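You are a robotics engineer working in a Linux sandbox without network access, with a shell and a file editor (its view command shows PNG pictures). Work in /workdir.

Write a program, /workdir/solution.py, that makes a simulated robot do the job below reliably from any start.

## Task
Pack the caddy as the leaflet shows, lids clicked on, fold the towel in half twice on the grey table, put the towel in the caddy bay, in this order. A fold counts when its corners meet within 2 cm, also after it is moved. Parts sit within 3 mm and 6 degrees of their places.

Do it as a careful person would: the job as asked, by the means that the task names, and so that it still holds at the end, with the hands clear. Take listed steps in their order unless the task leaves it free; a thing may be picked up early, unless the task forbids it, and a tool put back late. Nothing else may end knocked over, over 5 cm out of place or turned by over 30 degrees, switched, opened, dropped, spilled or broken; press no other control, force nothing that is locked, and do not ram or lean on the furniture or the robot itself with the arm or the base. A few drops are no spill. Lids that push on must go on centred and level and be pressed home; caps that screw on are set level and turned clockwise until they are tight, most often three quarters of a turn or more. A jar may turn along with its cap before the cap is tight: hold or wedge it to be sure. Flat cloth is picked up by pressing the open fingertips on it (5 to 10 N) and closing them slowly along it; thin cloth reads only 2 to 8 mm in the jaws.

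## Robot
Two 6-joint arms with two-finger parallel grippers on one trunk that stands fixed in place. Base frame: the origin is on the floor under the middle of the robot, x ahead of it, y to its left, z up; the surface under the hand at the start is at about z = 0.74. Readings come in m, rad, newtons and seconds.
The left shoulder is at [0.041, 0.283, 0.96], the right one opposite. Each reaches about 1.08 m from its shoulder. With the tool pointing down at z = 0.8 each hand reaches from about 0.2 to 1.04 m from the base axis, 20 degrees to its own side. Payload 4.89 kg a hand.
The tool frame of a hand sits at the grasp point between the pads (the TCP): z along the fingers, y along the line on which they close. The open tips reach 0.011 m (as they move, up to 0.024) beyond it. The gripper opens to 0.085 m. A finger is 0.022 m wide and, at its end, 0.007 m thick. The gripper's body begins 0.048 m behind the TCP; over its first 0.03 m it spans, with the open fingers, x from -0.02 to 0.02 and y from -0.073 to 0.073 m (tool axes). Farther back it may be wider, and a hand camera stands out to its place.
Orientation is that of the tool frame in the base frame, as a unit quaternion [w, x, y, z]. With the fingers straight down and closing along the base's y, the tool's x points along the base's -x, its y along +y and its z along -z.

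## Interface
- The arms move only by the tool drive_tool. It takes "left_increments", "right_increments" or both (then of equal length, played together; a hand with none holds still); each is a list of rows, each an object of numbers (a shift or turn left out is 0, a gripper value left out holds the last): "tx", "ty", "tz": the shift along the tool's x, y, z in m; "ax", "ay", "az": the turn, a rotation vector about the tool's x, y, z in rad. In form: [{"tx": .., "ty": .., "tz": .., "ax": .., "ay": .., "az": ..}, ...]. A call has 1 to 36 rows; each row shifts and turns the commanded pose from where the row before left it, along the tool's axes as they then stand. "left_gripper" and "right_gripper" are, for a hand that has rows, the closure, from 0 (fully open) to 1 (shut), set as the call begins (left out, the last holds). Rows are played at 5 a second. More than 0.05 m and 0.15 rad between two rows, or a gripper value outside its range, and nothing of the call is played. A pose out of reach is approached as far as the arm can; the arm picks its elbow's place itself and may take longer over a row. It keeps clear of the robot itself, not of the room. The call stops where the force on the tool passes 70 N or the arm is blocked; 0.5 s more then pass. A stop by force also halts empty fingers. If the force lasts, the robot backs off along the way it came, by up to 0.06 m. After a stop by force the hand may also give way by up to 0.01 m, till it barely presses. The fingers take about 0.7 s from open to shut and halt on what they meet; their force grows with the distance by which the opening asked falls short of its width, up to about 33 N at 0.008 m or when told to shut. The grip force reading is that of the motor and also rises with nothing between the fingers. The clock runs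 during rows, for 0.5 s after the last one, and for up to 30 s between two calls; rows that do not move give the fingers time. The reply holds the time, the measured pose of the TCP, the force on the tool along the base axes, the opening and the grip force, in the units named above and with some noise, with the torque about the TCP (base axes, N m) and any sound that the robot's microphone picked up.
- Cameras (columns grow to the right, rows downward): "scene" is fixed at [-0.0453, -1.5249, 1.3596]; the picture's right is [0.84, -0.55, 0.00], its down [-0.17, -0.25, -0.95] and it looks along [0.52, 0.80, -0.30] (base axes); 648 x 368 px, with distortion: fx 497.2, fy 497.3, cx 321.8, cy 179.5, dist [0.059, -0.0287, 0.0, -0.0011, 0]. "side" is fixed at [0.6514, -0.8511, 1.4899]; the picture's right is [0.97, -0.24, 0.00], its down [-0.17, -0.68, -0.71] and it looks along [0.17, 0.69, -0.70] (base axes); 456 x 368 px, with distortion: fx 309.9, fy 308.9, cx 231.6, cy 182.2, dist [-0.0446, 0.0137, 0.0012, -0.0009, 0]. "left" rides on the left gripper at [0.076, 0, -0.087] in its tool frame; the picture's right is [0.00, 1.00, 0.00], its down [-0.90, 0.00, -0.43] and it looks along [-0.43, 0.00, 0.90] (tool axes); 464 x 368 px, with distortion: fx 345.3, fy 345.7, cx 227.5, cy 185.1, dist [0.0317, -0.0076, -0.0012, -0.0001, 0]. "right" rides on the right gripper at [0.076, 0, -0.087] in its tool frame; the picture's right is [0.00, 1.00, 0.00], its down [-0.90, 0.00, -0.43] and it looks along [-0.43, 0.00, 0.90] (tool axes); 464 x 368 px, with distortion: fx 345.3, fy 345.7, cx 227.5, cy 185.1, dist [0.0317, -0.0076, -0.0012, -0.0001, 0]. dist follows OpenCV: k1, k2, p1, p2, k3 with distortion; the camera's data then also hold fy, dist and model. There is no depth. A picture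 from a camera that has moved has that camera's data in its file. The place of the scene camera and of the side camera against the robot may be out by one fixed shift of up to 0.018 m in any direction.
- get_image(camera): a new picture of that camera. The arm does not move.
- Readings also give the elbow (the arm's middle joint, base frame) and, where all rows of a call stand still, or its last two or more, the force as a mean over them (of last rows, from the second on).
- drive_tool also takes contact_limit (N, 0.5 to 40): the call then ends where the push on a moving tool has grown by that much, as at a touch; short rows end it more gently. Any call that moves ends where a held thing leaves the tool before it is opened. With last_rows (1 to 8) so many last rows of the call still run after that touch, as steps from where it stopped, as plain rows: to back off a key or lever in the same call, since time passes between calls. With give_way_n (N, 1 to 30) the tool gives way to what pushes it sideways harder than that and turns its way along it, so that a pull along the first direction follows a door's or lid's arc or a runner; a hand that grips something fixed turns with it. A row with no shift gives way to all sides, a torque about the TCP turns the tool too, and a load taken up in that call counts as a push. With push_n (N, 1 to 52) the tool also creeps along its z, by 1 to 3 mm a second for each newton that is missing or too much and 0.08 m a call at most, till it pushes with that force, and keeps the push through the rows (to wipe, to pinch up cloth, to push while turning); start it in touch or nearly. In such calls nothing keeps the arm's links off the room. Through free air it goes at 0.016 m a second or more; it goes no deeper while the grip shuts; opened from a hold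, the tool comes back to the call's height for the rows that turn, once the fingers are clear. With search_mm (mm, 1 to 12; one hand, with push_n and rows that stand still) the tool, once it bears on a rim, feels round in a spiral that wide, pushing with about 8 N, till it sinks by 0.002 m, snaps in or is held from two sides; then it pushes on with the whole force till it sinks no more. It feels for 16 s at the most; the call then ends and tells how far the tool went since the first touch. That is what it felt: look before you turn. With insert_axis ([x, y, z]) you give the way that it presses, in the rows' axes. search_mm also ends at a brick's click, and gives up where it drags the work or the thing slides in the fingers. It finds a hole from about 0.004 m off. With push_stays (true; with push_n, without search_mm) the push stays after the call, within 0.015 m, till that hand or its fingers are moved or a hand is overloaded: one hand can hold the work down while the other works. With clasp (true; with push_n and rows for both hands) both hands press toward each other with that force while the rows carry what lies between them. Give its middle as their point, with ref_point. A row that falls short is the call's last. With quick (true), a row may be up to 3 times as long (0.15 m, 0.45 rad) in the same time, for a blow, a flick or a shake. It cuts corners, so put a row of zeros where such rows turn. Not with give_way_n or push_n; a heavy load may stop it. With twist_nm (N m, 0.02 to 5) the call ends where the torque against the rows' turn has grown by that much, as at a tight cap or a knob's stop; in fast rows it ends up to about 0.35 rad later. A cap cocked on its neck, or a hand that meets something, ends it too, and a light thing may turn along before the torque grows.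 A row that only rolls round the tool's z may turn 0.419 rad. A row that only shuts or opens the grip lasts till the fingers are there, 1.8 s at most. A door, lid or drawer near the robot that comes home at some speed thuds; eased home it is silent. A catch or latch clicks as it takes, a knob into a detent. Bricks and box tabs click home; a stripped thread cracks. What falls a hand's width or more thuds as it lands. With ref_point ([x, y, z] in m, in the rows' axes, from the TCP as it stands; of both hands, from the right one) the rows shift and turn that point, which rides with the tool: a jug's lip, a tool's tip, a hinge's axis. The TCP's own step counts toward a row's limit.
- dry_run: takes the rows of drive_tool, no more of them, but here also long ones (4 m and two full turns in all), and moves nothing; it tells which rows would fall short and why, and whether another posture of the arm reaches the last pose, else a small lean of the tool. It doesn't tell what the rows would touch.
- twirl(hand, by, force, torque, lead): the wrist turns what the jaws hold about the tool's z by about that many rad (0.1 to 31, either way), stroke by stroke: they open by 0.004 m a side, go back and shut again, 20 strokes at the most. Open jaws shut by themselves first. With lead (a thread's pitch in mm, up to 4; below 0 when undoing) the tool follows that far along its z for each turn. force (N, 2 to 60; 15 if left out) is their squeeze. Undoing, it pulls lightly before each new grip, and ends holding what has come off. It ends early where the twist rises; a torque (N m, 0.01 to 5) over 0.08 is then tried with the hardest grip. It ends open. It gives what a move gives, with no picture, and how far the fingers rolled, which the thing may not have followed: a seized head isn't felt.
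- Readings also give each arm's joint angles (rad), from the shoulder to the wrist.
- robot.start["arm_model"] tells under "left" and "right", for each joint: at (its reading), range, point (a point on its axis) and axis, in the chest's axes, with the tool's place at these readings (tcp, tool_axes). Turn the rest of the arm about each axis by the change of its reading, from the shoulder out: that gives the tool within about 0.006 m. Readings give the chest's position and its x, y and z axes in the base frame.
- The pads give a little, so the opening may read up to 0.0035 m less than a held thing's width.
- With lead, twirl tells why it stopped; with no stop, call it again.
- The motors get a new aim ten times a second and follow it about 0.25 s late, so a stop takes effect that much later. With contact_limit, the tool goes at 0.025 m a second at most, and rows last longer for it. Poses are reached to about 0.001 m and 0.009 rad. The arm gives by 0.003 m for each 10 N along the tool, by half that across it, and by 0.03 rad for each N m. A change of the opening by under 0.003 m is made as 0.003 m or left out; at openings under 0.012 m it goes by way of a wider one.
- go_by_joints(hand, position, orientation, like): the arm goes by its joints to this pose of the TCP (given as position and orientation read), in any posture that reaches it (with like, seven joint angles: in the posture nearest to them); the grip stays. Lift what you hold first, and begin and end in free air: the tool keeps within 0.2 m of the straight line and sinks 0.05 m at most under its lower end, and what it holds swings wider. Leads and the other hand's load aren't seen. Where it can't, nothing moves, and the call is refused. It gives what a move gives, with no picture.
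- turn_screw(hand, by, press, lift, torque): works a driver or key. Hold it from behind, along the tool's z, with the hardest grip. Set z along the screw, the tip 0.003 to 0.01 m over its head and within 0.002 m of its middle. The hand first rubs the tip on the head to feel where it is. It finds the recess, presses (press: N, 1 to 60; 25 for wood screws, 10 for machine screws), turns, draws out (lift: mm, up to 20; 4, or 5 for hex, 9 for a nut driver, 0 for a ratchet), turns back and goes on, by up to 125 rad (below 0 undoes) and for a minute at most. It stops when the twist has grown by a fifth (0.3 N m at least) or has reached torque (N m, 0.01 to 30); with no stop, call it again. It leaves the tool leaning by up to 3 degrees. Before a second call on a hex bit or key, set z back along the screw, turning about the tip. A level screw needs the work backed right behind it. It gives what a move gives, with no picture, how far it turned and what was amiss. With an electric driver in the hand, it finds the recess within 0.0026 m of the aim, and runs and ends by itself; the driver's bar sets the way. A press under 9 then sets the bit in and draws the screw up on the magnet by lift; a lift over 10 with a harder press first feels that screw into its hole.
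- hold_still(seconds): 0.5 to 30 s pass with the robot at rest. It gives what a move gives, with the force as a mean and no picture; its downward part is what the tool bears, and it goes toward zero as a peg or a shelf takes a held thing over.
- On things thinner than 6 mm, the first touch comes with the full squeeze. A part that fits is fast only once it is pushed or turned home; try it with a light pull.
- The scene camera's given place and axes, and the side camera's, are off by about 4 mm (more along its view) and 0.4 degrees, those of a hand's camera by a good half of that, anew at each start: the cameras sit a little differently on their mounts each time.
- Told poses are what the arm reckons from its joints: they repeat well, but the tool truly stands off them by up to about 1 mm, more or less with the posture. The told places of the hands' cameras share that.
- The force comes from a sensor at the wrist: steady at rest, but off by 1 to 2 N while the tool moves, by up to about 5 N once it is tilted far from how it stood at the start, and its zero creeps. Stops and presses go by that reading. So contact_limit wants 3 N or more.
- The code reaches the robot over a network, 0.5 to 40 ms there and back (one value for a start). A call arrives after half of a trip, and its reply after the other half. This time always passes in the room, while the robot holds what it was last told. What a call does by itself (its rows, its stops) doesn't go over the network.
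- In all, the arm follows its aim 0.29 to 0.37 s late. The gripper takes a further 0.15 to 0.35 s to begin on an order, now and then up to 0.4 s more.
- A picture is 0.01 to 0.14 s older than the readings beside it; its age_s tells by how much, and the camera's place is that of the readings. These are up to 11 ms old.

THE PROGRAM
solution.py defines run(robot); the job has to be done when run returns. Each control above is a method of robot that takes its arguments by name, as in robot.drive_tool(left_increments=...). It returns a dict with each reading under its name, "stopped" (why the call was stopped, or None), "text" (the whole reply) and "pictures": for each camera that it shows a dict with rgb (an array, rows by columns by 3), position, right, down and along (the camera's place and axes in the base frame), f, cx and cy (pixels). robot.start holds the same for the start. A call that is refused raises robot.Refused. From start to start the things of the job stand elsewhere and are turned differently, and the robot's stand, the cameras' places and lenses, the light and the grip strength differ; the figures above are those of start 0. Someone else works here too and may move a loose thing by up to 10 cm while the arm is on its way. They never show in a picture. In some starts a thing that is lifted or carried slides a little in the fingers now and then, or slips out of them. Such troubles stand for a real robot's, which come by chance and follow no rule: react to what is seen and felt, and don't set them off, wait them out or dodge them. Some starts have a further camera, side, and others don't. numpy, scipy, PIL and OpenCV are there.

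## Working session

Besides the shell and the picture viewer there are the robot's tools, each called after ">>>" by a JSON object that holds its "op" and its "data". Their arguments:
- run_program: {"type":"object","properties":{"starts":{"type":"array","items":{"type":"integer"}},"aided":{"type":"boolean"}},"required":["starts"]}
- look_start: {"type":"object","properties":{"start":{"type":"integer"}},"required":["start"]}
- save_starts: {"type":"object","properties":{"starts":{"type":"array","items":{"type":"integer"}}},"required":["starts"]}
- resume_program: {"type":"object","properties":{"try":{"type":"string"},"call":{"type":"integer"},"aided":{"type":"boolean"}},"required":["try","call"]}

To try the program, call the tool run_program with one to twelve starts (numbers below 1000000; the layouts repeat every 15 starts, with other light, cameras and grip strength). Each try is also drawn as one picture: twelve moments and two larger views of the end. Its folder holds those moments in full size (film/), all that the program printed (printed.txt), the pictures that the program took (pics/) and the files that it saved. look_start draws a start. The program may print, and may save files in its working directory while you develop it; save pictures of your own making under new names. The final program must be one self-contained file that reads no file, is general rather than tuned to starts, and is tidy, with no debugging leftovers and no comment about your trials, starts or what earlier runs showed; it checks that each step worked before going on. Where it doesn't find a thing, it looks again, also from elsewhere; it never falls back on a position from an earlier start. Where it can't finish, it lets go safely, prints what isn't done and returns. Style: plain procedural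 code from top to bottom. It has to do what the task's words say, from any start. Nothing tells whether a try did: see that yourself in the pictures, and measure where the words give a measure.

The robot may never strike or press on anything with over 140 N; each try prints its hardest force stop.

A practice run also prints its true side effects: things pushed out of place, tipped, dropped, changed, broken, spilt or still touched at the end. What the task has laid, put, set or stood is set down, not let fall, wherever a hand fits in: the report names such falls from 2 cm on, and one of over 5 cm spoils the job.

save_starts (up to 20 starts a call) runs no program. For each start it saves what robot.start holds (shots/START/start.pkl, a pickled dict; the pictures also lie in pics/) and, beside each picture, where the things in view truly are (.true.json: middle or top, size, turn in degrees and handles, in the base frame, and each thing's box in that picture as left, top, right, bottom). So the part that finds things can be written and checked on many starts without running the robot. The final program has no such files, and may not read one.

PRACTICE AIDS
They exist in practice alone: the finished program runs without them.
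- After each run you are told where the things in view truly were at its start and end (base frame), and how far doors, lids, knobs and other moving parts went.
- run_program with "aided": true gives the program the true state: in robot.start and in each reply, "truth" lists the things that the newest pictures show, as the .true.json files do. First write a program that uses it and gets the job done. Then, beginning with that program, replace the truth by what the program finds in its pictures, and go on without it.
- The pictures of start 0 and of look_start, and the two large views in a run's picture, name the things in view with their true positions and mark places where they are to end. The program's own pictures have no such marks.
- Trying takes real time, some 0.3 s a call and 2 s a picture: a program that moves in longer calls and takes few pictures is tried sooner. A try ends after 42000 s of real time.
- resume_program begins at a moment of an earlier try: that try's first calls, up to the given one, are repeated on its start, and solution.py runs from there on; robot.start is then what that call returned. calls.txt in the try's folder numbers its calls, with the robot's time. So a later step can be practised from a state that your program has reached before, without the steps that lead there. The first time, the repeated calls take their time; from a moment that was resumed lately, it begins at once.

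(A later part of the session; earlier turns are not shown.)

```bash
cd /workdir && for d in runs/045_start*; do f=$(find $d -name log.txt); echo == $d; grep -aE "PACKED|Trying|BAYPRESS|EDGEPRESS|STOW|STOPPED|SEEN|CAP|PEEK (fold1|creased|pitched|fold2|edged|end|pressed)" $f | cut -c1-190; done
```

```text
== runs/045_start121
[  27.2 c19] PACKED variant 2 1
[  76.3 c52] Trying again: the towel isn't in the fingers
[ 371.2 c223] CAP reached
== runs/045_start123
[  24.5 c19] PACKED variant 0 0
[ 163.4 c110] PEEK fold1 [[579, 154, 2], [584, -118, 14], [586, -120, 0], [583, 152, -7]] d [272, 274, 10, 14, 271, 272] open 0.5000 top 41 tips []
[ 231.2 c154] PEEK fold2 [[590, -112, 17], [583, -113, 13], [584, -115, -1], [596, -116, 31]] d [8, 19, 16, 14, 22, 34] open 0.2500 top 52 tips []
[ 231.2 c154] Trying again: the towel isn't folded in half
[ 371.4 c243] CAP reached
== runs/045_start124
[  24.6 c19] PACKED variant 0 1
[ 160.6 c110] PEEK fold1 [[581, 155, 4], [579, -114, 11], [584, -119, -4], [581, 152, -8]] d [269, 274, 12, 17, 267, 271] open 0.5100 top 32 tips []
[ 226.3 c154] PEEK fold2 [[580, -106, 14], [576, -112, 11], [583, -117, -8], [583, -109, 29]] d [8, 25, 16, 21, 20, 38] open 0.2600 top 42 tips []
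[ 259.7 c170] PEEK end [[787, -554, 19], [792, -564, 14], [797, -557, 7], [787, -552, 31]] d [12, 16, 12, 11, 21, 26] open 0.2600 top 45 tips []
[ 259.7 c171] SEEN [ 0.7945 -0.5627]
[ 265.9 c173] BAYPRESS 0.0080 25 tips z 0.0089 [-1.2 -0.9  3. ]
[ 270.3 c178] PEEK pressed [[787, -554, 19], [793, -565, 13], [797, -557, 7], [787, -552, 29]] d [14, 16, 10, 11, 21, 25] open 0.2600 top 45 tips []
[ 270.3 c179] SEEN [ 0.7946 -0.5617]
[ 276.4 c181] BAYPRESS 0.0040 25 tips z 0.0093 [-0.1  0.5  2.9]
[ 280.8 c186] PEEK pressed [[787, -554, 19], [793, -565, 13], [798, -557, 7], [787, -552, 29]] d [14, 17, 10, 11, 21, 25] open 0.2600 top 45 tips []
[ 280.8 c187] SEEN [ 0.7947 -0.5622]
[ 286.5 c189] BAYPRESS 0.0120 35 tips z 0.0098 [ 0.9 -0.9  4.3]
[ 291.0 c194] PEEK pressed [[788, -554, 19], [793, -565, 13], [798, -557, 7], [787, -553, 28]] d [13, 16, 9, 11, 20, 24] open 0.2600 top 44 tips []
== runs/045_start16
[  24.8 c19] PACKED variant 1 1
[  71.8 c53] Trying again: the towel isn't in the fingers
[ 194.6 c118] Trying again: the towel slipped or caught: stopped in row 20 (left hand): the force on the tool passed its limit at 78 N (the readings are from after the stop); the commanded p
[ 373.9 c229] CAP reached
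== runs/045_start18
[  24.3 c19] PACKED variant 1 0
[ 175.8 c120] PEEK fold1 [[576, 158, 12], [583, -115, 11], [584, -110, -8], [585, 162, -3]] d [273, 269, 18, 20, 277, 272] open 0.5100 top 28 tips []
[ 230.2 c153] PEEK fold2 [[574, -102, 11], [584, -117, 10], [584, -112, -8], [586, -112, 32]] d [18, 24, 26, 19, 23, 40] open 0.2500 top 46 tips []
[ 238.0 c155] EDGEPRESS [ 0.573  -0.1141] [ 0.5754 -0.1054  0.7368] [-3.2 -0.4  4.3]
[ 243.7 c160] PEEK edged [[564, -110, -2], [573, -117, 2], [580, -112, -14], [564, -111, 14]] d [12, 20, 16, 18, 16, 32] open 0.2600 top 41 tips []
[ 277.6 c176] PEEK end [[796, -557, 18], [801, -549, 13], [796, -552, 7], [790, -551, 30]] d [11, 12, 15, 8, 20, 24] open 0.2500 top 49 tips []
[ 277.6 c177] SEEN [ 0.8005 -0.5554]
[ 283.9 c179] BAYPRESS 0.0120 15 tips z 0.0113 [0.  1.6 5.4]
[ 288.2 c184] PEEK pressed [[795, -556, 18], [800, -549, 14], [796, -552, 7], [790, -551, 27]] d [9, 12, 11, 9, 17, 21] open 0.2500 top 48 tips []
[ 288.2 c185] SEEN [ 0.8    -0.5551]
[ 294.1 c187] BAYPRESS 0.0070 30 tips z 0.0106 [0.9 1.8 4.9]
[ 298.3 c192] PEEK pressed [[797, -558, 17], [800, -549, 13], [796, -551, 7], [790, -552, 27]] d [10, 12, 14, 7, 17, 21] open 0.2500 top 48 tips []
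[ 298.3 c193] SEEN [ 0.8002 -0.5552]
[ 304.2 c195] BAYPRESS 0.0030 30 tips z 0.0093 [1.1 1.4 1.8]
[ 308.7 c200] PEEK pressed [[796, -557, 17], [800, -548, 13], [795, -551, 7], [790, -552, 27]] d [11, 12, 13, 8, 18, 21] open 0.2500 top 48 tips []
== runs/045_start19
[  24.9 c19] PACKED variant 0 1
[ 116.5 c76] Trying again: the towel slipped or caught: stopped in row 17 (right hand): the force on the tool passed its limit at 99 N (the readings are from after the stop); the commanded p
[ 361.1 c224] Trying again: the towel doesn't lie open
[ 370.3 c231] CAP reached
== runs/045_start3
[  25.9 c19] PACKED variant 2 0
[ 193.7 c125] PEEK fold1 [[578, 155, 6], [602, -119, 9], [584, -110, -6], [584, 162, -7]] d [275, 265, 16, 25, 282, 272] open 0.5000 top 46 tips []
[ 193.7 c125] Trying again: the towel's corners don't meet
[ 370.7 c229] CAP reached
== runs/045_start33
[  24.8 c19] PACKED variant 1 1
[ 165.2 c111] PEEK fold1 [[579, 154, 1], [580, -117, 10], [584, -116, -8], [586, 155, -9]] d [271, 270, 12, 18, 273, 271] open 0.5000 top 31 tips []
[ 214.7 c144] PEEK fold2 [[572, -108, 14], [578, -115, 8], [583, -114, -9], [586, -117, 30]] d [11, 26, 23, 18, 23, 39] open 0.2600 top 53 tips []
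[ 222.5 c146] EDGEPRESS [ 0.574  -0.1204] [ 0.5756 -0.1127  0.7371] [-3.7  1.2  4. ]
[ 228.2 c151] PEEK edged [[560, -113, -2], [570, -115, -4], [580, -115, -16], [566, -120, 15]] d [10, 24, 19, 16, 20, 34] open 0.2700 top 49 tips []
[ 261.9 c167] PEEK end [[796, -559, 20], [791, -549, 13], [790, -552, 7], [794, -549, 31]] d [13, 16, 15, 7, 18, 25] open 0.2600 top 45 tips []
[ 261.9 c168] SEEN [ 0.7992 -0.5576]
[ 267.9 c170] BAYPRESS 0.0080 25 tips z 0.0103 [0.  1.1 4.3]
[ 272.2 c175] PEEK pressed [[796, -559, 20], [791, -549, 13], [790, -552, 7], [795, -551, 27]] d [13, 16, 11, 7, 15, 21] open 0.2600 top 44 tips []
[ 272.2 c176] SEEN [ 0.7999 -0.5569]
[ 278.3 c178] BAYPRESS 0.0040 25 tips z 0.0087 [1.2 0.6 1.4]
[ 282.7 c183] PEEK pressed [[797, -559, 20], [791, -549, 13], [790, -552, 7], [796, -552, 25]] d [14, 16, 9, 7, 13, 19] open 0.2600 top 44 tips []
[ 282.7 c184] SEEN [ 0.7999 -0.5578]
[ 288.6 c186] BAYPRESS 0.0120 35 tips z 0.0126 [-0.9  1.6  8.2]
[ 292.9 c191] PEEK pressed [[797, -559, 19], [791, -549, 13], [790, -552, 7], [796, -554, 25]] d [13, 16, 8, 7, 14, 19] open 0.2600 top 42 tips []
== runs/045_start4
[  25.7 c19] PACKED variant 0 0
[ 170.5 c110] PEEK fold1 [[579, 152, 5], [579, -117, 10], [585, -121, -4], [584, 150, -8]] d [269, 273, 14, 16, 268, 271] open 0.5000 top 26 tips []
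[ 239.5 c154] PEEK fold2 [[580, -106, 14], [577, -114, 10], [584, -118, -7], [587, -114, 30]] d [9, 25, 19, 19, 22, 37] open 0.2500 top 43 tips []
[ 274.4 c170] PEEK end [[795, -558, 19], [799, -563, 14], [799, -558, 7], [796, -548, 34]] d [8, 13, 18, 9, 25, 29] open 0.2600 top 40 tips []
[ 274.4 c171] SEEN [ 0.7986 -0.5623]
[ 280.8 c173] BAYPRESS 0.0120 15 tips z 0.0125 [-1.9  1.   8.8]
[ 285.2 c178] PEEK pressed [[796, -558, 19], [800, -563, 13], [799, -558, 7], [797, -550, 31]] d [9, 12, 14, 8, 22, 25] open 0.2600 top 40 tips []
[ 285.2 c179] SEEN [ 0.7984 -0.5632]
[ 291.3 c181] BAYPRESS 0.0070 30 tips z 0.0098 [-0.4 -1.2  4.4]
[ 296.0 c186] PEEK pressed [[796, -558, 19], [800, -563, 13], [799, -557, 7], [797, -551, 29]] d [9, 12, 12, 9, 20, 23] open 0.2600 top 40 tips []
[ 296.0 c187] SEEN [ 0.7988 -0.5632]
[ 302.1 c189] BAYPRESS 0.0030 30 tips z 0.0094 [ 0.1 -0.5  1.7]
[ 306.8 c194] PEEK pressed [[796, -558, 19], [800, -564, 13], [798, -557, 7], [797, -551, 29]] d [9, 12, 12, 9, 21, 23] open 0.2600 top 40 tips []
== runs/045_start48
[  25.2 c19] PACKED variant 2 0
[ 165.3 c110] PEEK fold1 [[578, 154, 8], [581, -118, 4], [584, -120, -4], [581, 152, -6]] d [272, 274, 14, 9, 270, 272] open 0.5100 top 16 tips []
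[ 182.5 c121] PEEK pitched [[600, 151, 24], [580, -116, 3], [584, -118, -5], [599, 150, 27]] d [269, 271, 3, 9, 268, 270] open 0.5000 top 28 tips [[599, 147, 12]]
[ 195.3 c128] PEEK creased [[578, 156, 9], [579, -115, 3], [584, -116, -7], [573, 154, -3]] d [271, 273, 13, 11, 269, 270] open 0.5100 top 15 tips []
[ 244.5 c161] PEEK fold2 [[580, -102, 12], [580, -114, 4], [584, -116, -5], [583, -115, 23]] d [14, 22, 17, 10, 19, 28] open 0.2500 top 42 tips []
[ 275.4 c177] PEEK end [[796, -546, 18], [802, -544, 13], [805, -546, 7], [802, -539, 28]] d [8, 14, 14, 7, 16, 22] open 0.2500 top 46 tips []
[ 275.4 c178] SEEN [ 0.805  -0.5446]
[ 281.7 c180] BAYPRESS 0.0120 15 tips z 0.0129 [-1.5  0.7 12. ]
[ 286.0 c185] PEEK pressed [[796, -546, 18], [801, -543, 13], [805, -546, 7], [803, -541, 25]] d [8, 14, 11, 8, 12, 19] open 0.2500 top 44 tips []
[ 286.0 c186] SEEN [ 0.8061 -0.5438]
[ 292.1 c188] BAYPRESS 0.0070 30 tips z 0.0100 [0.2 1.2 3.6]
[ 296.3 c193] PEEK pressed [[797, -546, 17], [801, -543, 13], [805, -546, 7], [802, -540, 23]] d [6, 13, 10, 8, 10, 17] open 0.2500 top 44 tips []
[ 296.3 c194] SEEN [ 0.8052 -0.5451]
[ 302.3 c196] BAYPRESS 0.0030 30 tips z 0.0086 [-1.   0.5  3.3]
[ 306.8 c201] PEEK pressed [[797, -546, 17], [801, -543, 13], [805, -546, 7], [802, -540, 23]] d [6, 13, 10, 8, 10, 17] open 0.2500 top 44 tips []
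== runs/045_start49
[  26.0 c19] PACKED variant 1 0
[ 165.3 c110] PEEK fold1 [[579, 153, 3], [579, -115, 13], [584, -118, -4], [584, 153, -7]] d [268, 271, 11, 18, 269, 271] open 0.5000 top 13 tips []
[ 213.7 c143] PEEK fold2 [[576, -103, 13], [579, -116, 11], [584, -118, -4], [588, -113, 28]] d [13, 24, 22, 16, 19, 33] open 0.2500 top 41 tips []
[ 221.8 c145] EDGEPRESS [ 0.5761 -0.116 ] [ 0.5768 -0.1079  0.7394] [-4.5 -0.2  3. ]
[ 227.5 c150] PEEK edged [[565, -109, 3], [570, -116, 3], [579, -118, -10], [569, -114, 19]] d [9, 21, 17, 16, 16, 31] open 0.2600 top 40 tips []
[ 261.2 c166] PEEK end [[795, -562, 19], [796, -559, 13], [799, -557, 7], [793, -554, 30]] d [7, 14, 14, 7, 18, 24] open 0.2600 top 42 tips []
[ 261.2 c167] SEEN [ 0.7988 -0.5601]
[ 267.4 c169] BAYPRESS 0.0120 15 tips z 0.0134 [-2.1  1.  10.3]
[ 271.7 c174] PEEK pressed [[796, -563, 20], [796, -559, 14], [799, -557, 7], [793, -556, 28]] d [7, 15, 11, 8, 15, 22] open 0.2600 top 41 tips []
[ 271.7 c175] SEEN [ 0.7985 -0.562 ]
[ 277.5 c177] BAYPRESS 0.0070 30 tips z 0.0108 [0.  0.2 4.5]
[ 281.8 c182] PEEK pressed [[796, -564, 20], [796, -559, 14], [799, -557, 7], [793, -556, 27]] d [8, 15, 11, 8, 14, 21] open 0.2600 top 40 tips []
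[ 281.8 c183] SEEN [ 0.7989 -0.5621]
[ 287.6 c185] BAYPRESS 0.0030 30 tips z 0.0096 [ 0.8 -0.4  2.2]
[ 292.0 c190] PEEK pressed [[797, -565, 20], [796, -558, 14], [799, -556, 7], [792, -557, 27]] d [9, 16, 12, 8, 14, 21] open 0.2600 top 40 tips []
== runs/045_start64
[  25.2 c19] PACKED variant 2 1
[ 166.9 c110] PEEK fold1 [[580, 153, 3], [578, -114, 10], [585, -119, -9], [584, 152, -8]] d [267, 272, 12, 21, 267, 271] open 0.5100 top 14 tips []
[ 184.5 c121] PEEK pitched [[599, 153, 25], [578, -114, 11], [584, -119, -8], [598, 151, 26]] d [268, 274, 2, 21, 266, 272] open 0.5000 top 28 tips [[598, 148, 12]]
[ 197.2 c128] PEEK creased [[579, 156, 7], [578, -114, 10], [584, -119, -9], [580, 155, -1]] d [270, 276, 8, 21, 269, 274] open 0.5100 top 14 tips []
[ 247.2 c161] PEEK fold2 [[574, -108, 12], [578, -114, 9], [584, -119, -8], [581, -116, 21]] d [8, 25, 14, 19, 13, 29] open 0.2600 top 41 tips []
[ 282.0 c177] PEEK end [[797, -560, 20], [796, -553, 14], [799, -554, 7], [792, -558, 29]] d [9, 14, 10, 8, 16, 23] open 0.2600 top 44 tips []
[ 282.0 c178] SEEN [ 0.7972 -0.5609]
[ 288.0 c180] BAYPRESS 0.0080 25 tips z 0.0107 [0.2 0.2 6. ]
[ 292.2 c185] PEEK pressed [[797, -562, 20], [796, -552, 13], [799, -553, 7], [793, -562, 27]] d [12, 16, 8, 7, 17, 23] open 0.2600 top 41 tips []
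[ 292.2 c186] SEEN [ 0.7982 -0.5629]
[ 298.1 c188] BAYPRESS 0.0040 25 tips z 0.0073 [ 0.4  0.3 -0.8]
[ 302.5 c193] PEEK pressed [[797, -562, 20], [796, -552, 13], [799, -553, 7], [791, -561, 27]] d [12, 16, 9, 7, 17, 23] open 0.2600 top 41 tips []
[ 302.5 c194] SEEN [ 0.7978 -0.5634]
[ 308.3 c196] BAYPRESS 0.0120 35 tips z 0.0109 [ 0.2 -0.1  6.3]
[ 312.7 c201] PEEK pressed [[797, -563, 19], [796, -552, 13], [799, -553, 7], [792, -563, 26]] d [13, 16, 9, 7, 17, 23] open 0.2600 top 40 tips []
```

```bash
cd /workdir && cat t_bp.py; grep -n "def view_from" -A14 src/*.py | cut -d- -f3- ; grep -n "def obstacles" -A32 src/*.py | cut -d- -f3-; grep -n "def clearance" -A28 src/*.py | cut -d- -f3-; sed -n 1,70p src/a_head.py; cat t_152b.py | head -40
```

```text
import pickle,numpy as np
exec(open('/workdir/noted.py').read()); np.set_printoptions(precision=4,suppress=True)
st,lie=pickle.load(open('/tmp/l152.pkl','rb')); state.update(st); state['order']=list(COLOURS); state['stowed']=set(BOTTLES+LIDS); state['racked']=[]; state['filled']=[-.068,0,.068]
caddy=state['caddy']
for u in (.055,.062,.07):
  for lean in (10,15,20,25,30):
    spot=placed(caddy,(u+0.0105-.005,-.105-0.002))
    print(u,lean,[round(1000*clearance(obstacles(),'right',cloth_pose('right',spot,h,caddy[2],lean*DEGREE*heading(caddy[2]),0.0),0.0),1) for h in (.12,.06,.03,.012)])
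src/d_pack.py:141:def view_from(pose):
    travel("right", within_reach("right", pose), rest=2, opening=FULL_OPENING)
    return look("right")


def search_for(name, finder, first=()):
    """Look from one pose after another until the finder makes out its thing."""
    for pose in [*first, *lookouts()]:
        found = finder(view_from(pose))
        if found is not None:
            return found
    raise Trouble(f"can't find the {name}")


def above_caddy(yaw=0.0):
src/d_pack.py:12:def obstacles(without=None):
    """What stands on the table, as rounded upright blocks: x, y, heading, half sides, rounding, top."""
    caddy, rack, leaflet = state["caddy"], state["rack"], state["leaflet"]
    parts = [(-0.0945, 0.0, 0.002, 0.1375, BAY_TOP), (0.0, 0.136, 0.096, 0.002, BAY_TOP),
             (0.0, -0.136, 0.096, 0.002, BAY_TOP), (*POCKET, 0.039, 0.03, TABLE + 0.0125)]
    for side in (-1, 1):
        parts += [(ROW_X + side * 0.034, 0.0, 0.002, 0.1375, ROW_TOP), (ROW_X, side * 0.136, 0.0355, 0.002, ROW_TOP)]
    blocks = [(*placed(caddy, part[:2]), caddy[2], *part[2:4], 0.0, part[4]) for part in parts]
    blocks += [(*place, 0.028, 0.0015, 0.0, CADDY_FLOOR + DIVIDER_HEIGHT) for place in state["racked"] + filled_slots()]
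    blocks.append((*rack, 0.02, 0.047, 0.0, RACK_TOP))
    blocks += [(*placed(leaflet, (0.1 + behind, 0.0)), leaflet[2], 0.1, 0.25, 0.0, TABLE + height)
               for behind, height in ((0.0, 0.03), (0.02, 0.1), (0.05, 0.3))]
    blocks += [(*place, *SIZES[thing[0]][:3], ground(place) + SIZES[thing[0]][3])
               for thing, place in state["loose"].items() if thing != without]
    for kind, colour in state["stowed"]:
        if kind in ("bottle", "lid"):
            radius, top = (0.028, CADDY_FLOOR + BOTTLE_HEIGHT) if kind == "bottle" else (0.02, LID_SEAT + SPOUT_TOP)
            blocks.append((*compartment(colour), 0.0, 0.0, radius, top))
    blocks += [(*point, 0.0, 0.0, 0.0, 0.02, TABLE + 0.05) for point in state["towel"]]
    return np.array(blocks)


def beside(blocks, points):
    """How far each point is from each block, seen from above."""
    offsets = points[..., None, :2] - blocks[:, :2]
    sides = np.stack([(offsets * heading(blocks[:, 2] + turn).T).sum(-1) for turn in (0.0, np.pi / 2)], -1)
    return length(np.maximum(np.abs(sides) - blocks[:, 3:5], 0.0)) - blocks[:, 5]


def off_table(points):
    """How far points are above the table or before its edge."""
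    return np.maximum(points[:, 2] - TABLE, state["edge"] - points[:, 0])

src/d_pack.py:59:def clearance(blocks, hand, pose, opening):
    """The least room between the hand with its wrist and the things or the table."""
    balls = hand_balls(opening)
    points = np.vstack([wrist_joints(hand, pose)[1:], pose[:3] + balls[:, :3] @ tool_axes(pose).T])
    radii = np.array([0.06, 0.06, *balls[:, 3]])
    level, above = beside(blocks, points), points[:, 2:] - blocks[:, 6]
    apart = np.where((level > 0) & (above > 0), np.hypot(level, above), np.maximum(level, above)).min(1)
    return min((apart - radii).min(), (off_table(points) - radii)[:-8].min())


def least_heights(poses, margin):
    """How high the TCP has to be at each pose to pass over everything, also if the load sags in the fingers."""
    held = state["held"]
    blocks, own = obstacles(held["thing"]), hand_balls(held["width"])[:-4]
    blocks, balls = blocks[beside(blocks, poses).min(0) < 0.25], np.vstack([own, held["load"]])
    offsets = balls[:, :3] @ np.swapaxes(tool_axes(poses), 1, 2)
    near = beside(blocks, poses[:, None, :3] + offsets) < balls[:, 3:] + margin
    under = np.r_[own[:, 3] - 0.015, np.zeros(len(held["load"]))] - offsets[..., 2]
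    return (np.where(near, blocks[:, 6] + 0.03, 0.0).max(-1, initial=TABLE + 0.021) + under).max(-1)


def grips(hand, width):
    """Whether the fingers have halted on something of this width."""
    return max(width - 0.006, 0.0005) < reading(hand, "opening") < width + 0.006


def carry(goal):
    """Take what a hand holds to a pose: low over the table, and round the things rather than over them."""
    hand = state["held"]["hand"]
"""Pack the training caddy, fold the towel in half twice and lay it in the caddy's bay.

Lengths are in metres and angles in radians.
A place is (x, y, heading) on the table.
A pose of a hand is (x, y, z, lean x, lean y, yaw): the tool points down, is turned by the yaw
and is then swung by the lean, a level vector that points where the fingertips swing to.
A lie is a 4 x 4 matrix that takes a thing's own frame, about its middle and with z up, to the base frame.
"""
from contextlib import suppress
from itertools import product

import cv2
import numpy as np
from scipy.ndimage import maximum_filter1d, minimum_filter1d, uniform_filter1d
from scipy.optimize import least_squares
from scipy.sparse import coo_matrix
from scipy.sparse.csgraph import dijkstra
from scipy.spatial import ConvexHull, cKDTree
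from scipy.spatial.transform import Rotation

TABLE = 0.74
HANDS = ("left", "right")
SIDE = {"left": 1, "right": -1}
DEGREE = np.pi / 180

# The arms and grippers.
PAN_AXIS = {"left": np.array([0.06, 0.42, 0.96]), "right": np.array([0.06, -0.42, 0.96])}
INWARD = {"left": -0.134, "right": 0.134}
ARM, WRIST, TOOL = 0.817, 0.1, 0.242
FULL_OPENING = 0.085
POINTING_DOWN = np.diag([-1.0, 1.0, -1.0])
UPSIDE_DOWN = np.diag([1.0, -1.0, -1.0, 1.0])

# The caddy, from the middle of its bay: x toward the bottle row, y to the left.
CADDY_FLOOR = TABLE + 0.004
ROW_X, ROW_TOP, PITCH = 0.1286, TABLE + 0.06, 0.068
POCKET = (-0.0253, -0.1635)
BAY_TOP = TABLE + 0.04
RACK_TOP = TABLE + 0.022

# The parts.
DIVIDER_HEIGHT, DIVIDER_GRIP = 0.076, 0.024
BOTTLE_HEIGHT, BOTTLE_WIDTH, NECK = 0.14, 0.056, 0.041
LID_WIDTH, LID_HEIGHT, SPOUT_TOP = 0.047, 0.017, 0.034
LID_SEAT = CADDY_FLOOR + BOTTLE_HEIGHT - 0.012
WATCH_LENGTH, WATCH_WIDTH, WATCH_HEIGHT, DISPLAY_X = 0.064, 0.049, 0.02, 0.0103
COLOURS = ("red", "yellow", "green", "orange")
TOWEL_LENGTH, TOWEL_WIDTH, LAYER = 0.414, 0.274, 0.005
DIAGONAL = np.hypot(TOWEL_LENGTH, TOWEL_WIDTH)
WATCH, DIVIDER = ("stopwatch", "black"), ("divider", "grey")
BOTTLES, LIDS = ([(kind, colour) for colour in COLOURS] for kind in ("bottle", "lid"))

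# The grip on the towel's faces where its hem overhangs the table.
LEVEL = 68 * DEGREE
ROLLS = {"left": -np.pi / 2, "right": np.pi / 2}
OVERHANG, HEM_DEPTH, HEM_INSET, AJAR = 0.019, 0.026, 0.034, 0.028
BITE = 0.038

# The room that the parts take: half sides, rounding and height.
SIZES = {"bottle": (0.0, 0.0, 0.028, BOTTLE_HEIGHT), "lid": (0.0, 0.0, 0.024, SPOUT_TOP),
         "stopwatch": (0.014, 0.006, 0.018, WATCH_HEIGHT)}
MIDDLE = {"bottle": BOTTLE_HEIGHT / 2, "lid": LID_HEIGHT / 2, "stopwatch": WATCH_HEIGHT / 2}

# Hue (degrees), its tolerance, and the least and most saturation.
PAINT = {"red": (358, 8, 0.58, 1.0), "orange": (16, 9, 0.62, 1.0), "yellow": (45, 13, 0.6, 1.0),
         "green": (128, 30, 0.4, 1.0), "blue": (210, 22, 0.27, 1.0), "pink": (343, 20, 0.2, 0.8),
         "brown": (31, 12, 0.35, 0.8)}

state = {}

import json,sys,time,pickle
import numpy as np
src=open('/workdir/noted.py').read()
src=src.replace("if room > 0.0005:","if room > 0.0005 and clearance(blocks, hand, pose, width) > -0.002:")
exec(src); np.set_printoptions(precision=4,suppress=True,linewidth=200)
note=print
st,lie=pickle.load(open('/tmp/l152.pkl','rb')); state.update(st)
def show(l):
    plan=plan_rescue(DIVIDER,l)
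    if not plan: plan=plan_rescue(DIVIDER,straightened(l)); print('straightened')
    if not plan: print('none'); return
    hand,pose,op,w=plan
    b=hand_balls(op)[-8:]; p=pose[:3]+b[:,:3]@tool_axes(pose).T
    print(plan,np.degrees(pose[3:])); print(np.c_[relative(state['caddy'],p[:,:2]),p[:,2]-TABLE][::2], 'lowering',lowering(DIVIDER,in_tool(pose,l),op))
show(lie)
t=time.time(); sh=plan_drag(DIVIDER,lie); print('drag',sh,time.time()-t)
l=lie.copy(); l[:3,3]+=sh; show(l)
for d in (.01,.02,.03,.04):
    l=lie.copy(); l[:2,3]+=d*heading(state['caddy'][2]+np.pi/2); print('along',d); show(l)
```

```bash
cd /workdir && sed -n 205,350p src/d2_rescue.py; ls runs/033_start152; sed -n 20,45p runs/033_start152/calls.txt | cut -c1-160
```

```text
                pose = pose_from(lying_points(lie, point + (depth - tip_reach(width)) * way), axes)
                balls = hand_balls(width)
                points = pose[:3] + balls[:, :3] @ axes.T
                apart = length(np.maximum(np.abs((points - lie[:3, 3]) @ lie[:3, :3]) - half, 0.0)) - balls[:, 3]
                sunk = 0.0035 - off_table(points[-8:] - (0, 0, ground(pose) - TABLE)).min()
                if apart[:6].min() > 0 and sunk < 0.0025:
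                    yield raised(pose, max(sunk, 0.0)), opening, width


def fits_slot(hand, grip, width):
    """Whether a divider can go into the row in this grip."""
    tips = lying_points(np.linalg.inv(grip), np.array([0.0, 0.0, tip_reach(width)]))
    return (hand == "right" and width < 0.01 and length(tips - (0.0, 0.0, DIVIDER_HEIGHT / 2 - DIVIDER_GRIP)) < 0.0005
            and -11 * DEGREE < tilt_in(grip) < 41 * DEGREE)


def free_grasps(thing, grasps):
    """Those grasps for which a hand has the reach and the room, each with that hand and what it has to spare."""
    blocks = obstacles(thing)
    for pose, opening, width in grasps:
        for hand in ["right"] if thing == DIVIDER else HANDS:
            spare = min(spare_reach(hand, way) for way in (pose, backed(pose, 0.045), raised(pose, 0.05)))
            if spare > 0.005 and abs(pose[5]) < 170 * DEGREE:
                room = min(clearance(blocks, hand, backed(pose, back), opening) for back in (0.0, 0.025, 0.05))
                if room > 0.0005 and clearance(blocks, hand, pose, width) > -0.002:
                    yield hand, pose, opening, width, spare, room


def plan_rescue(thing, lie):
    """The hand, pose, opening and width of the free grasp that brings a fallen thing nearest to upright, or None."""
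    plans = []
    for hand, pose, opening, width, spare, room in free_grasps(thing, grasps_on(thing, lie)):
        grip, tilt = in_tool(pose, lie), length(pose[3:5])
        direct = thing == DIVIDER and fits_slot(hand, grip, width)
        if direct or tilt < 70 * DEGREE:
            low, off = lowering(thing, grip, opening)
            topples = max(0.0, off - (3 if thing[0] == "bottle" else 45) * DEGREE)
            turns = abs(tilt_in(grip)) - 4.0 if direct else off + 4 * topples + length(low[3:5])
            cost = (turns + tilt + 0.25 * abs(pose[5] - outward_yaw(hand, pose)) + 0.2 * (hand == "left")
                    + 40 * max(0.0, 0.016 - spare) + 80 * max(0.0, 0.01 - room) + 0.5 * (width > 0.0635)
                    + 30 * (thing[0] != "bottle") * (grip[2, 3] - tip_reach(width))
                    + sum(length(pose - failed) < 0.3 for failed in state["failed"]))
            plans.append((cost, hand, pose, opening, width))
    return min(plans, key=lambda plan: plan[0])[1:] if plans else None


def plan_drag(thing, lie):
    """The shortest free way along the ground to where a thing can be gripped; else a way toward open space."""
    blocks, corners = obstacles(thing), lying_points(lie, corners_of(thing[0]))
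    grasps = [grasp for grasp in grasps_on(thing, lie) if length(grasp[0][3:5]) < 25 * DEGREE]
    grasps, ways = grasps[::len(grasps) // 16 + 1], []
    for far, angle in product((0.02, 0.04, 0.06, 0.09, 0.12), range(0, 360, 20)):
        shift = np.array([*(far * heading(angle * DEGREE)), 0.0])
        gaps = np.array([beside(blocks, corners + share * shift).min(1) for share in np.linspace(0.0, 1.0, 9)])
        if gaps[1:].min() > min(gaps[0].min(), 0.0) - 0.002 and (corners + shift)[:, 0].min() > state["edge"]:
            moved = [(shifted(pose, shift), *rest) for pose, *rest in grasps]
            rooms = [grasp[-1] for grasp in free_grasps(thing, moved)]
            if max(rooms, default=0.0) > 0.005:
                return shift
            ways.append((np.minimum(gaps[-1], 0.03).mean() - 0.1 * abs(lie[0, 3] + shift[0] - 0.78), shift))
    return max(ways, key=lambda way: way[0], default=(0.0, np.array([-0.02, 0.0, 0.0])))[1]


def drag(thing, lie):
    """Slide a thing that can't be gripped where it lies, with the shut fingers on its top."""
    blocks, shift, hand = obstacles(thing), plan_drag(thing, lie), "right" if lie[1, 3] < 0.1 else "left"
    poses = [cloth_pose(hand, lie[:, 3], lie[2, 3] - TABLE, yaw * DEGREE, opening=0.0) for yaw in range(-90, 91, 30)]
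    pose = max(poses, key=lambda pose: min(clearance(blocks, hand, shifted(raised(pose, 0.01), way), 0.0)
                                           for way in (0 * shift, shift)))
    note("drag", shift, pose)
    make_way(hand)
    travel(hand, raised(pose, 0.08), opening=0.0, rest=3)
    if feel(hand, raised(pose, -0.004), 4.0):
        follow({hand: [shifted(pose_of(hand), shift)]}, step=0.005, push_n=4)
        state["fallen"][thing] = lie[:3, 3] + shift


def seize(thing, lie, plan):
    hand, grasp, opening, width = plan
    note("seize", plan, "off", lowering(thing, in_tool(grasp, lie), opening))
    make_way(hand)
    state["failed"].append(grasp)
    travel(hand, backed(grasp, 0.045), opening=opening, rest=1)
    take_hold(hand, thing, lie, grasp, opening, width)
    state["failed"].clear()


def stand_up(thing):
    """Find a bottle, a lid or the stopwatch, however it lies, and see to it that it stands upright."""
    for _ in range(5):
        lie = find_fallen(thing)
        if lie[2, 2] > np.cos(8 * DEGREE) and lie[2, 3] < ground(lie[:, 3]) + MIDDLE[thing[0]] + 0.005:
            del state["fallen"][thing]
            state["loose"][thing] = np.array([*lie[:2, 3], bearing(lie[:, 0]) * (thing == WATCH)])
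            return
        plan = plan_rescue(thing, lie)
        if plan:
            seize(thing, lie, plan)
            put_down()
        else:
            drag(thing, lie)
    raise Trouble(f"can't stand the {name_of(thing)} up")


def straightened(lie):
    """A leaning divider's lie once the fingers have swung it toward plumb about its upper edge."""
    corners, normal = lying_points(lie, corners_of("divider")), lie[:3, 1]
    top = corners[corners[:, 2] > corners[:, 2].max() - 0.01].mean(0)
    turn = Rotation.from_rotvec(np.clip(np.arcsin(normal[2]), -0.4, 0.4) * unit(np.cross((0.0, 0.0, 1.0), normal)))
    return lie_of(turn.as_matrix() @ lie[:3, :3], top + turn.apply(lie[:3, 3] - top))


def recover_divider():
    """Take a stray divider so that it can go into the row; False if those in the rack have to go first."""
    if not state["loose"]:
        locate([])
    for _ in range(6):
        lie = find_fallen(DIVIDER)
        plan = plan_rescue(DIVIDER, lie)
        if not plan and abs(lie[2, 1]) < 0.7:
            lie = straightened(lie)
            plan = plan_rescue(DIVIDER, lie)
        if plan:
            seize(DIVIDER, lie, plan)
            if fits_slot(*(state["held"][key] for key in ("hand", "grip", "width"))):
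                return True
            put_down()
        elif state["racked"] and np.any(np.abs(relative(slot(0.0), lie[:2, 3])) > (0.035, 0.137)):
            return False
        else:
            drag(DIVIDER, lie)
    raise Trouble("can't get a good grip on a stray divider")


calls.txt
film
film.png
pics
printed.txt
solution.py
20 29.5 s drive_tool
21 29.5 s get_image
22 33.7 s drive_tool
23 33.8 s get_image
24 36.7 s drive_tool
25 37.8 s drive_tool
26 38.8 s drive_tool
27 39.9 s drive_tool
28 41.4 s drive_tool
29 43.1 s drive_tool
30 45.0 s drive_tool
31 46.1 s drive_tool
32 48.6 s drive_tool
33 48.6 s get_image
34 52.4 s drive_tool
35 52.5 s get_image
36 52.8 s get_image
37 56.5 s drive_tool
38 56.6 s get_image
39 61.4 s drive_tool
40 61.4 s get_image
41 64.7 s drive_tool
42 64.7 s get_image
43 67.3 s drive_tool
44 67.4 s get_image
45 72.2 s drive_tool
```

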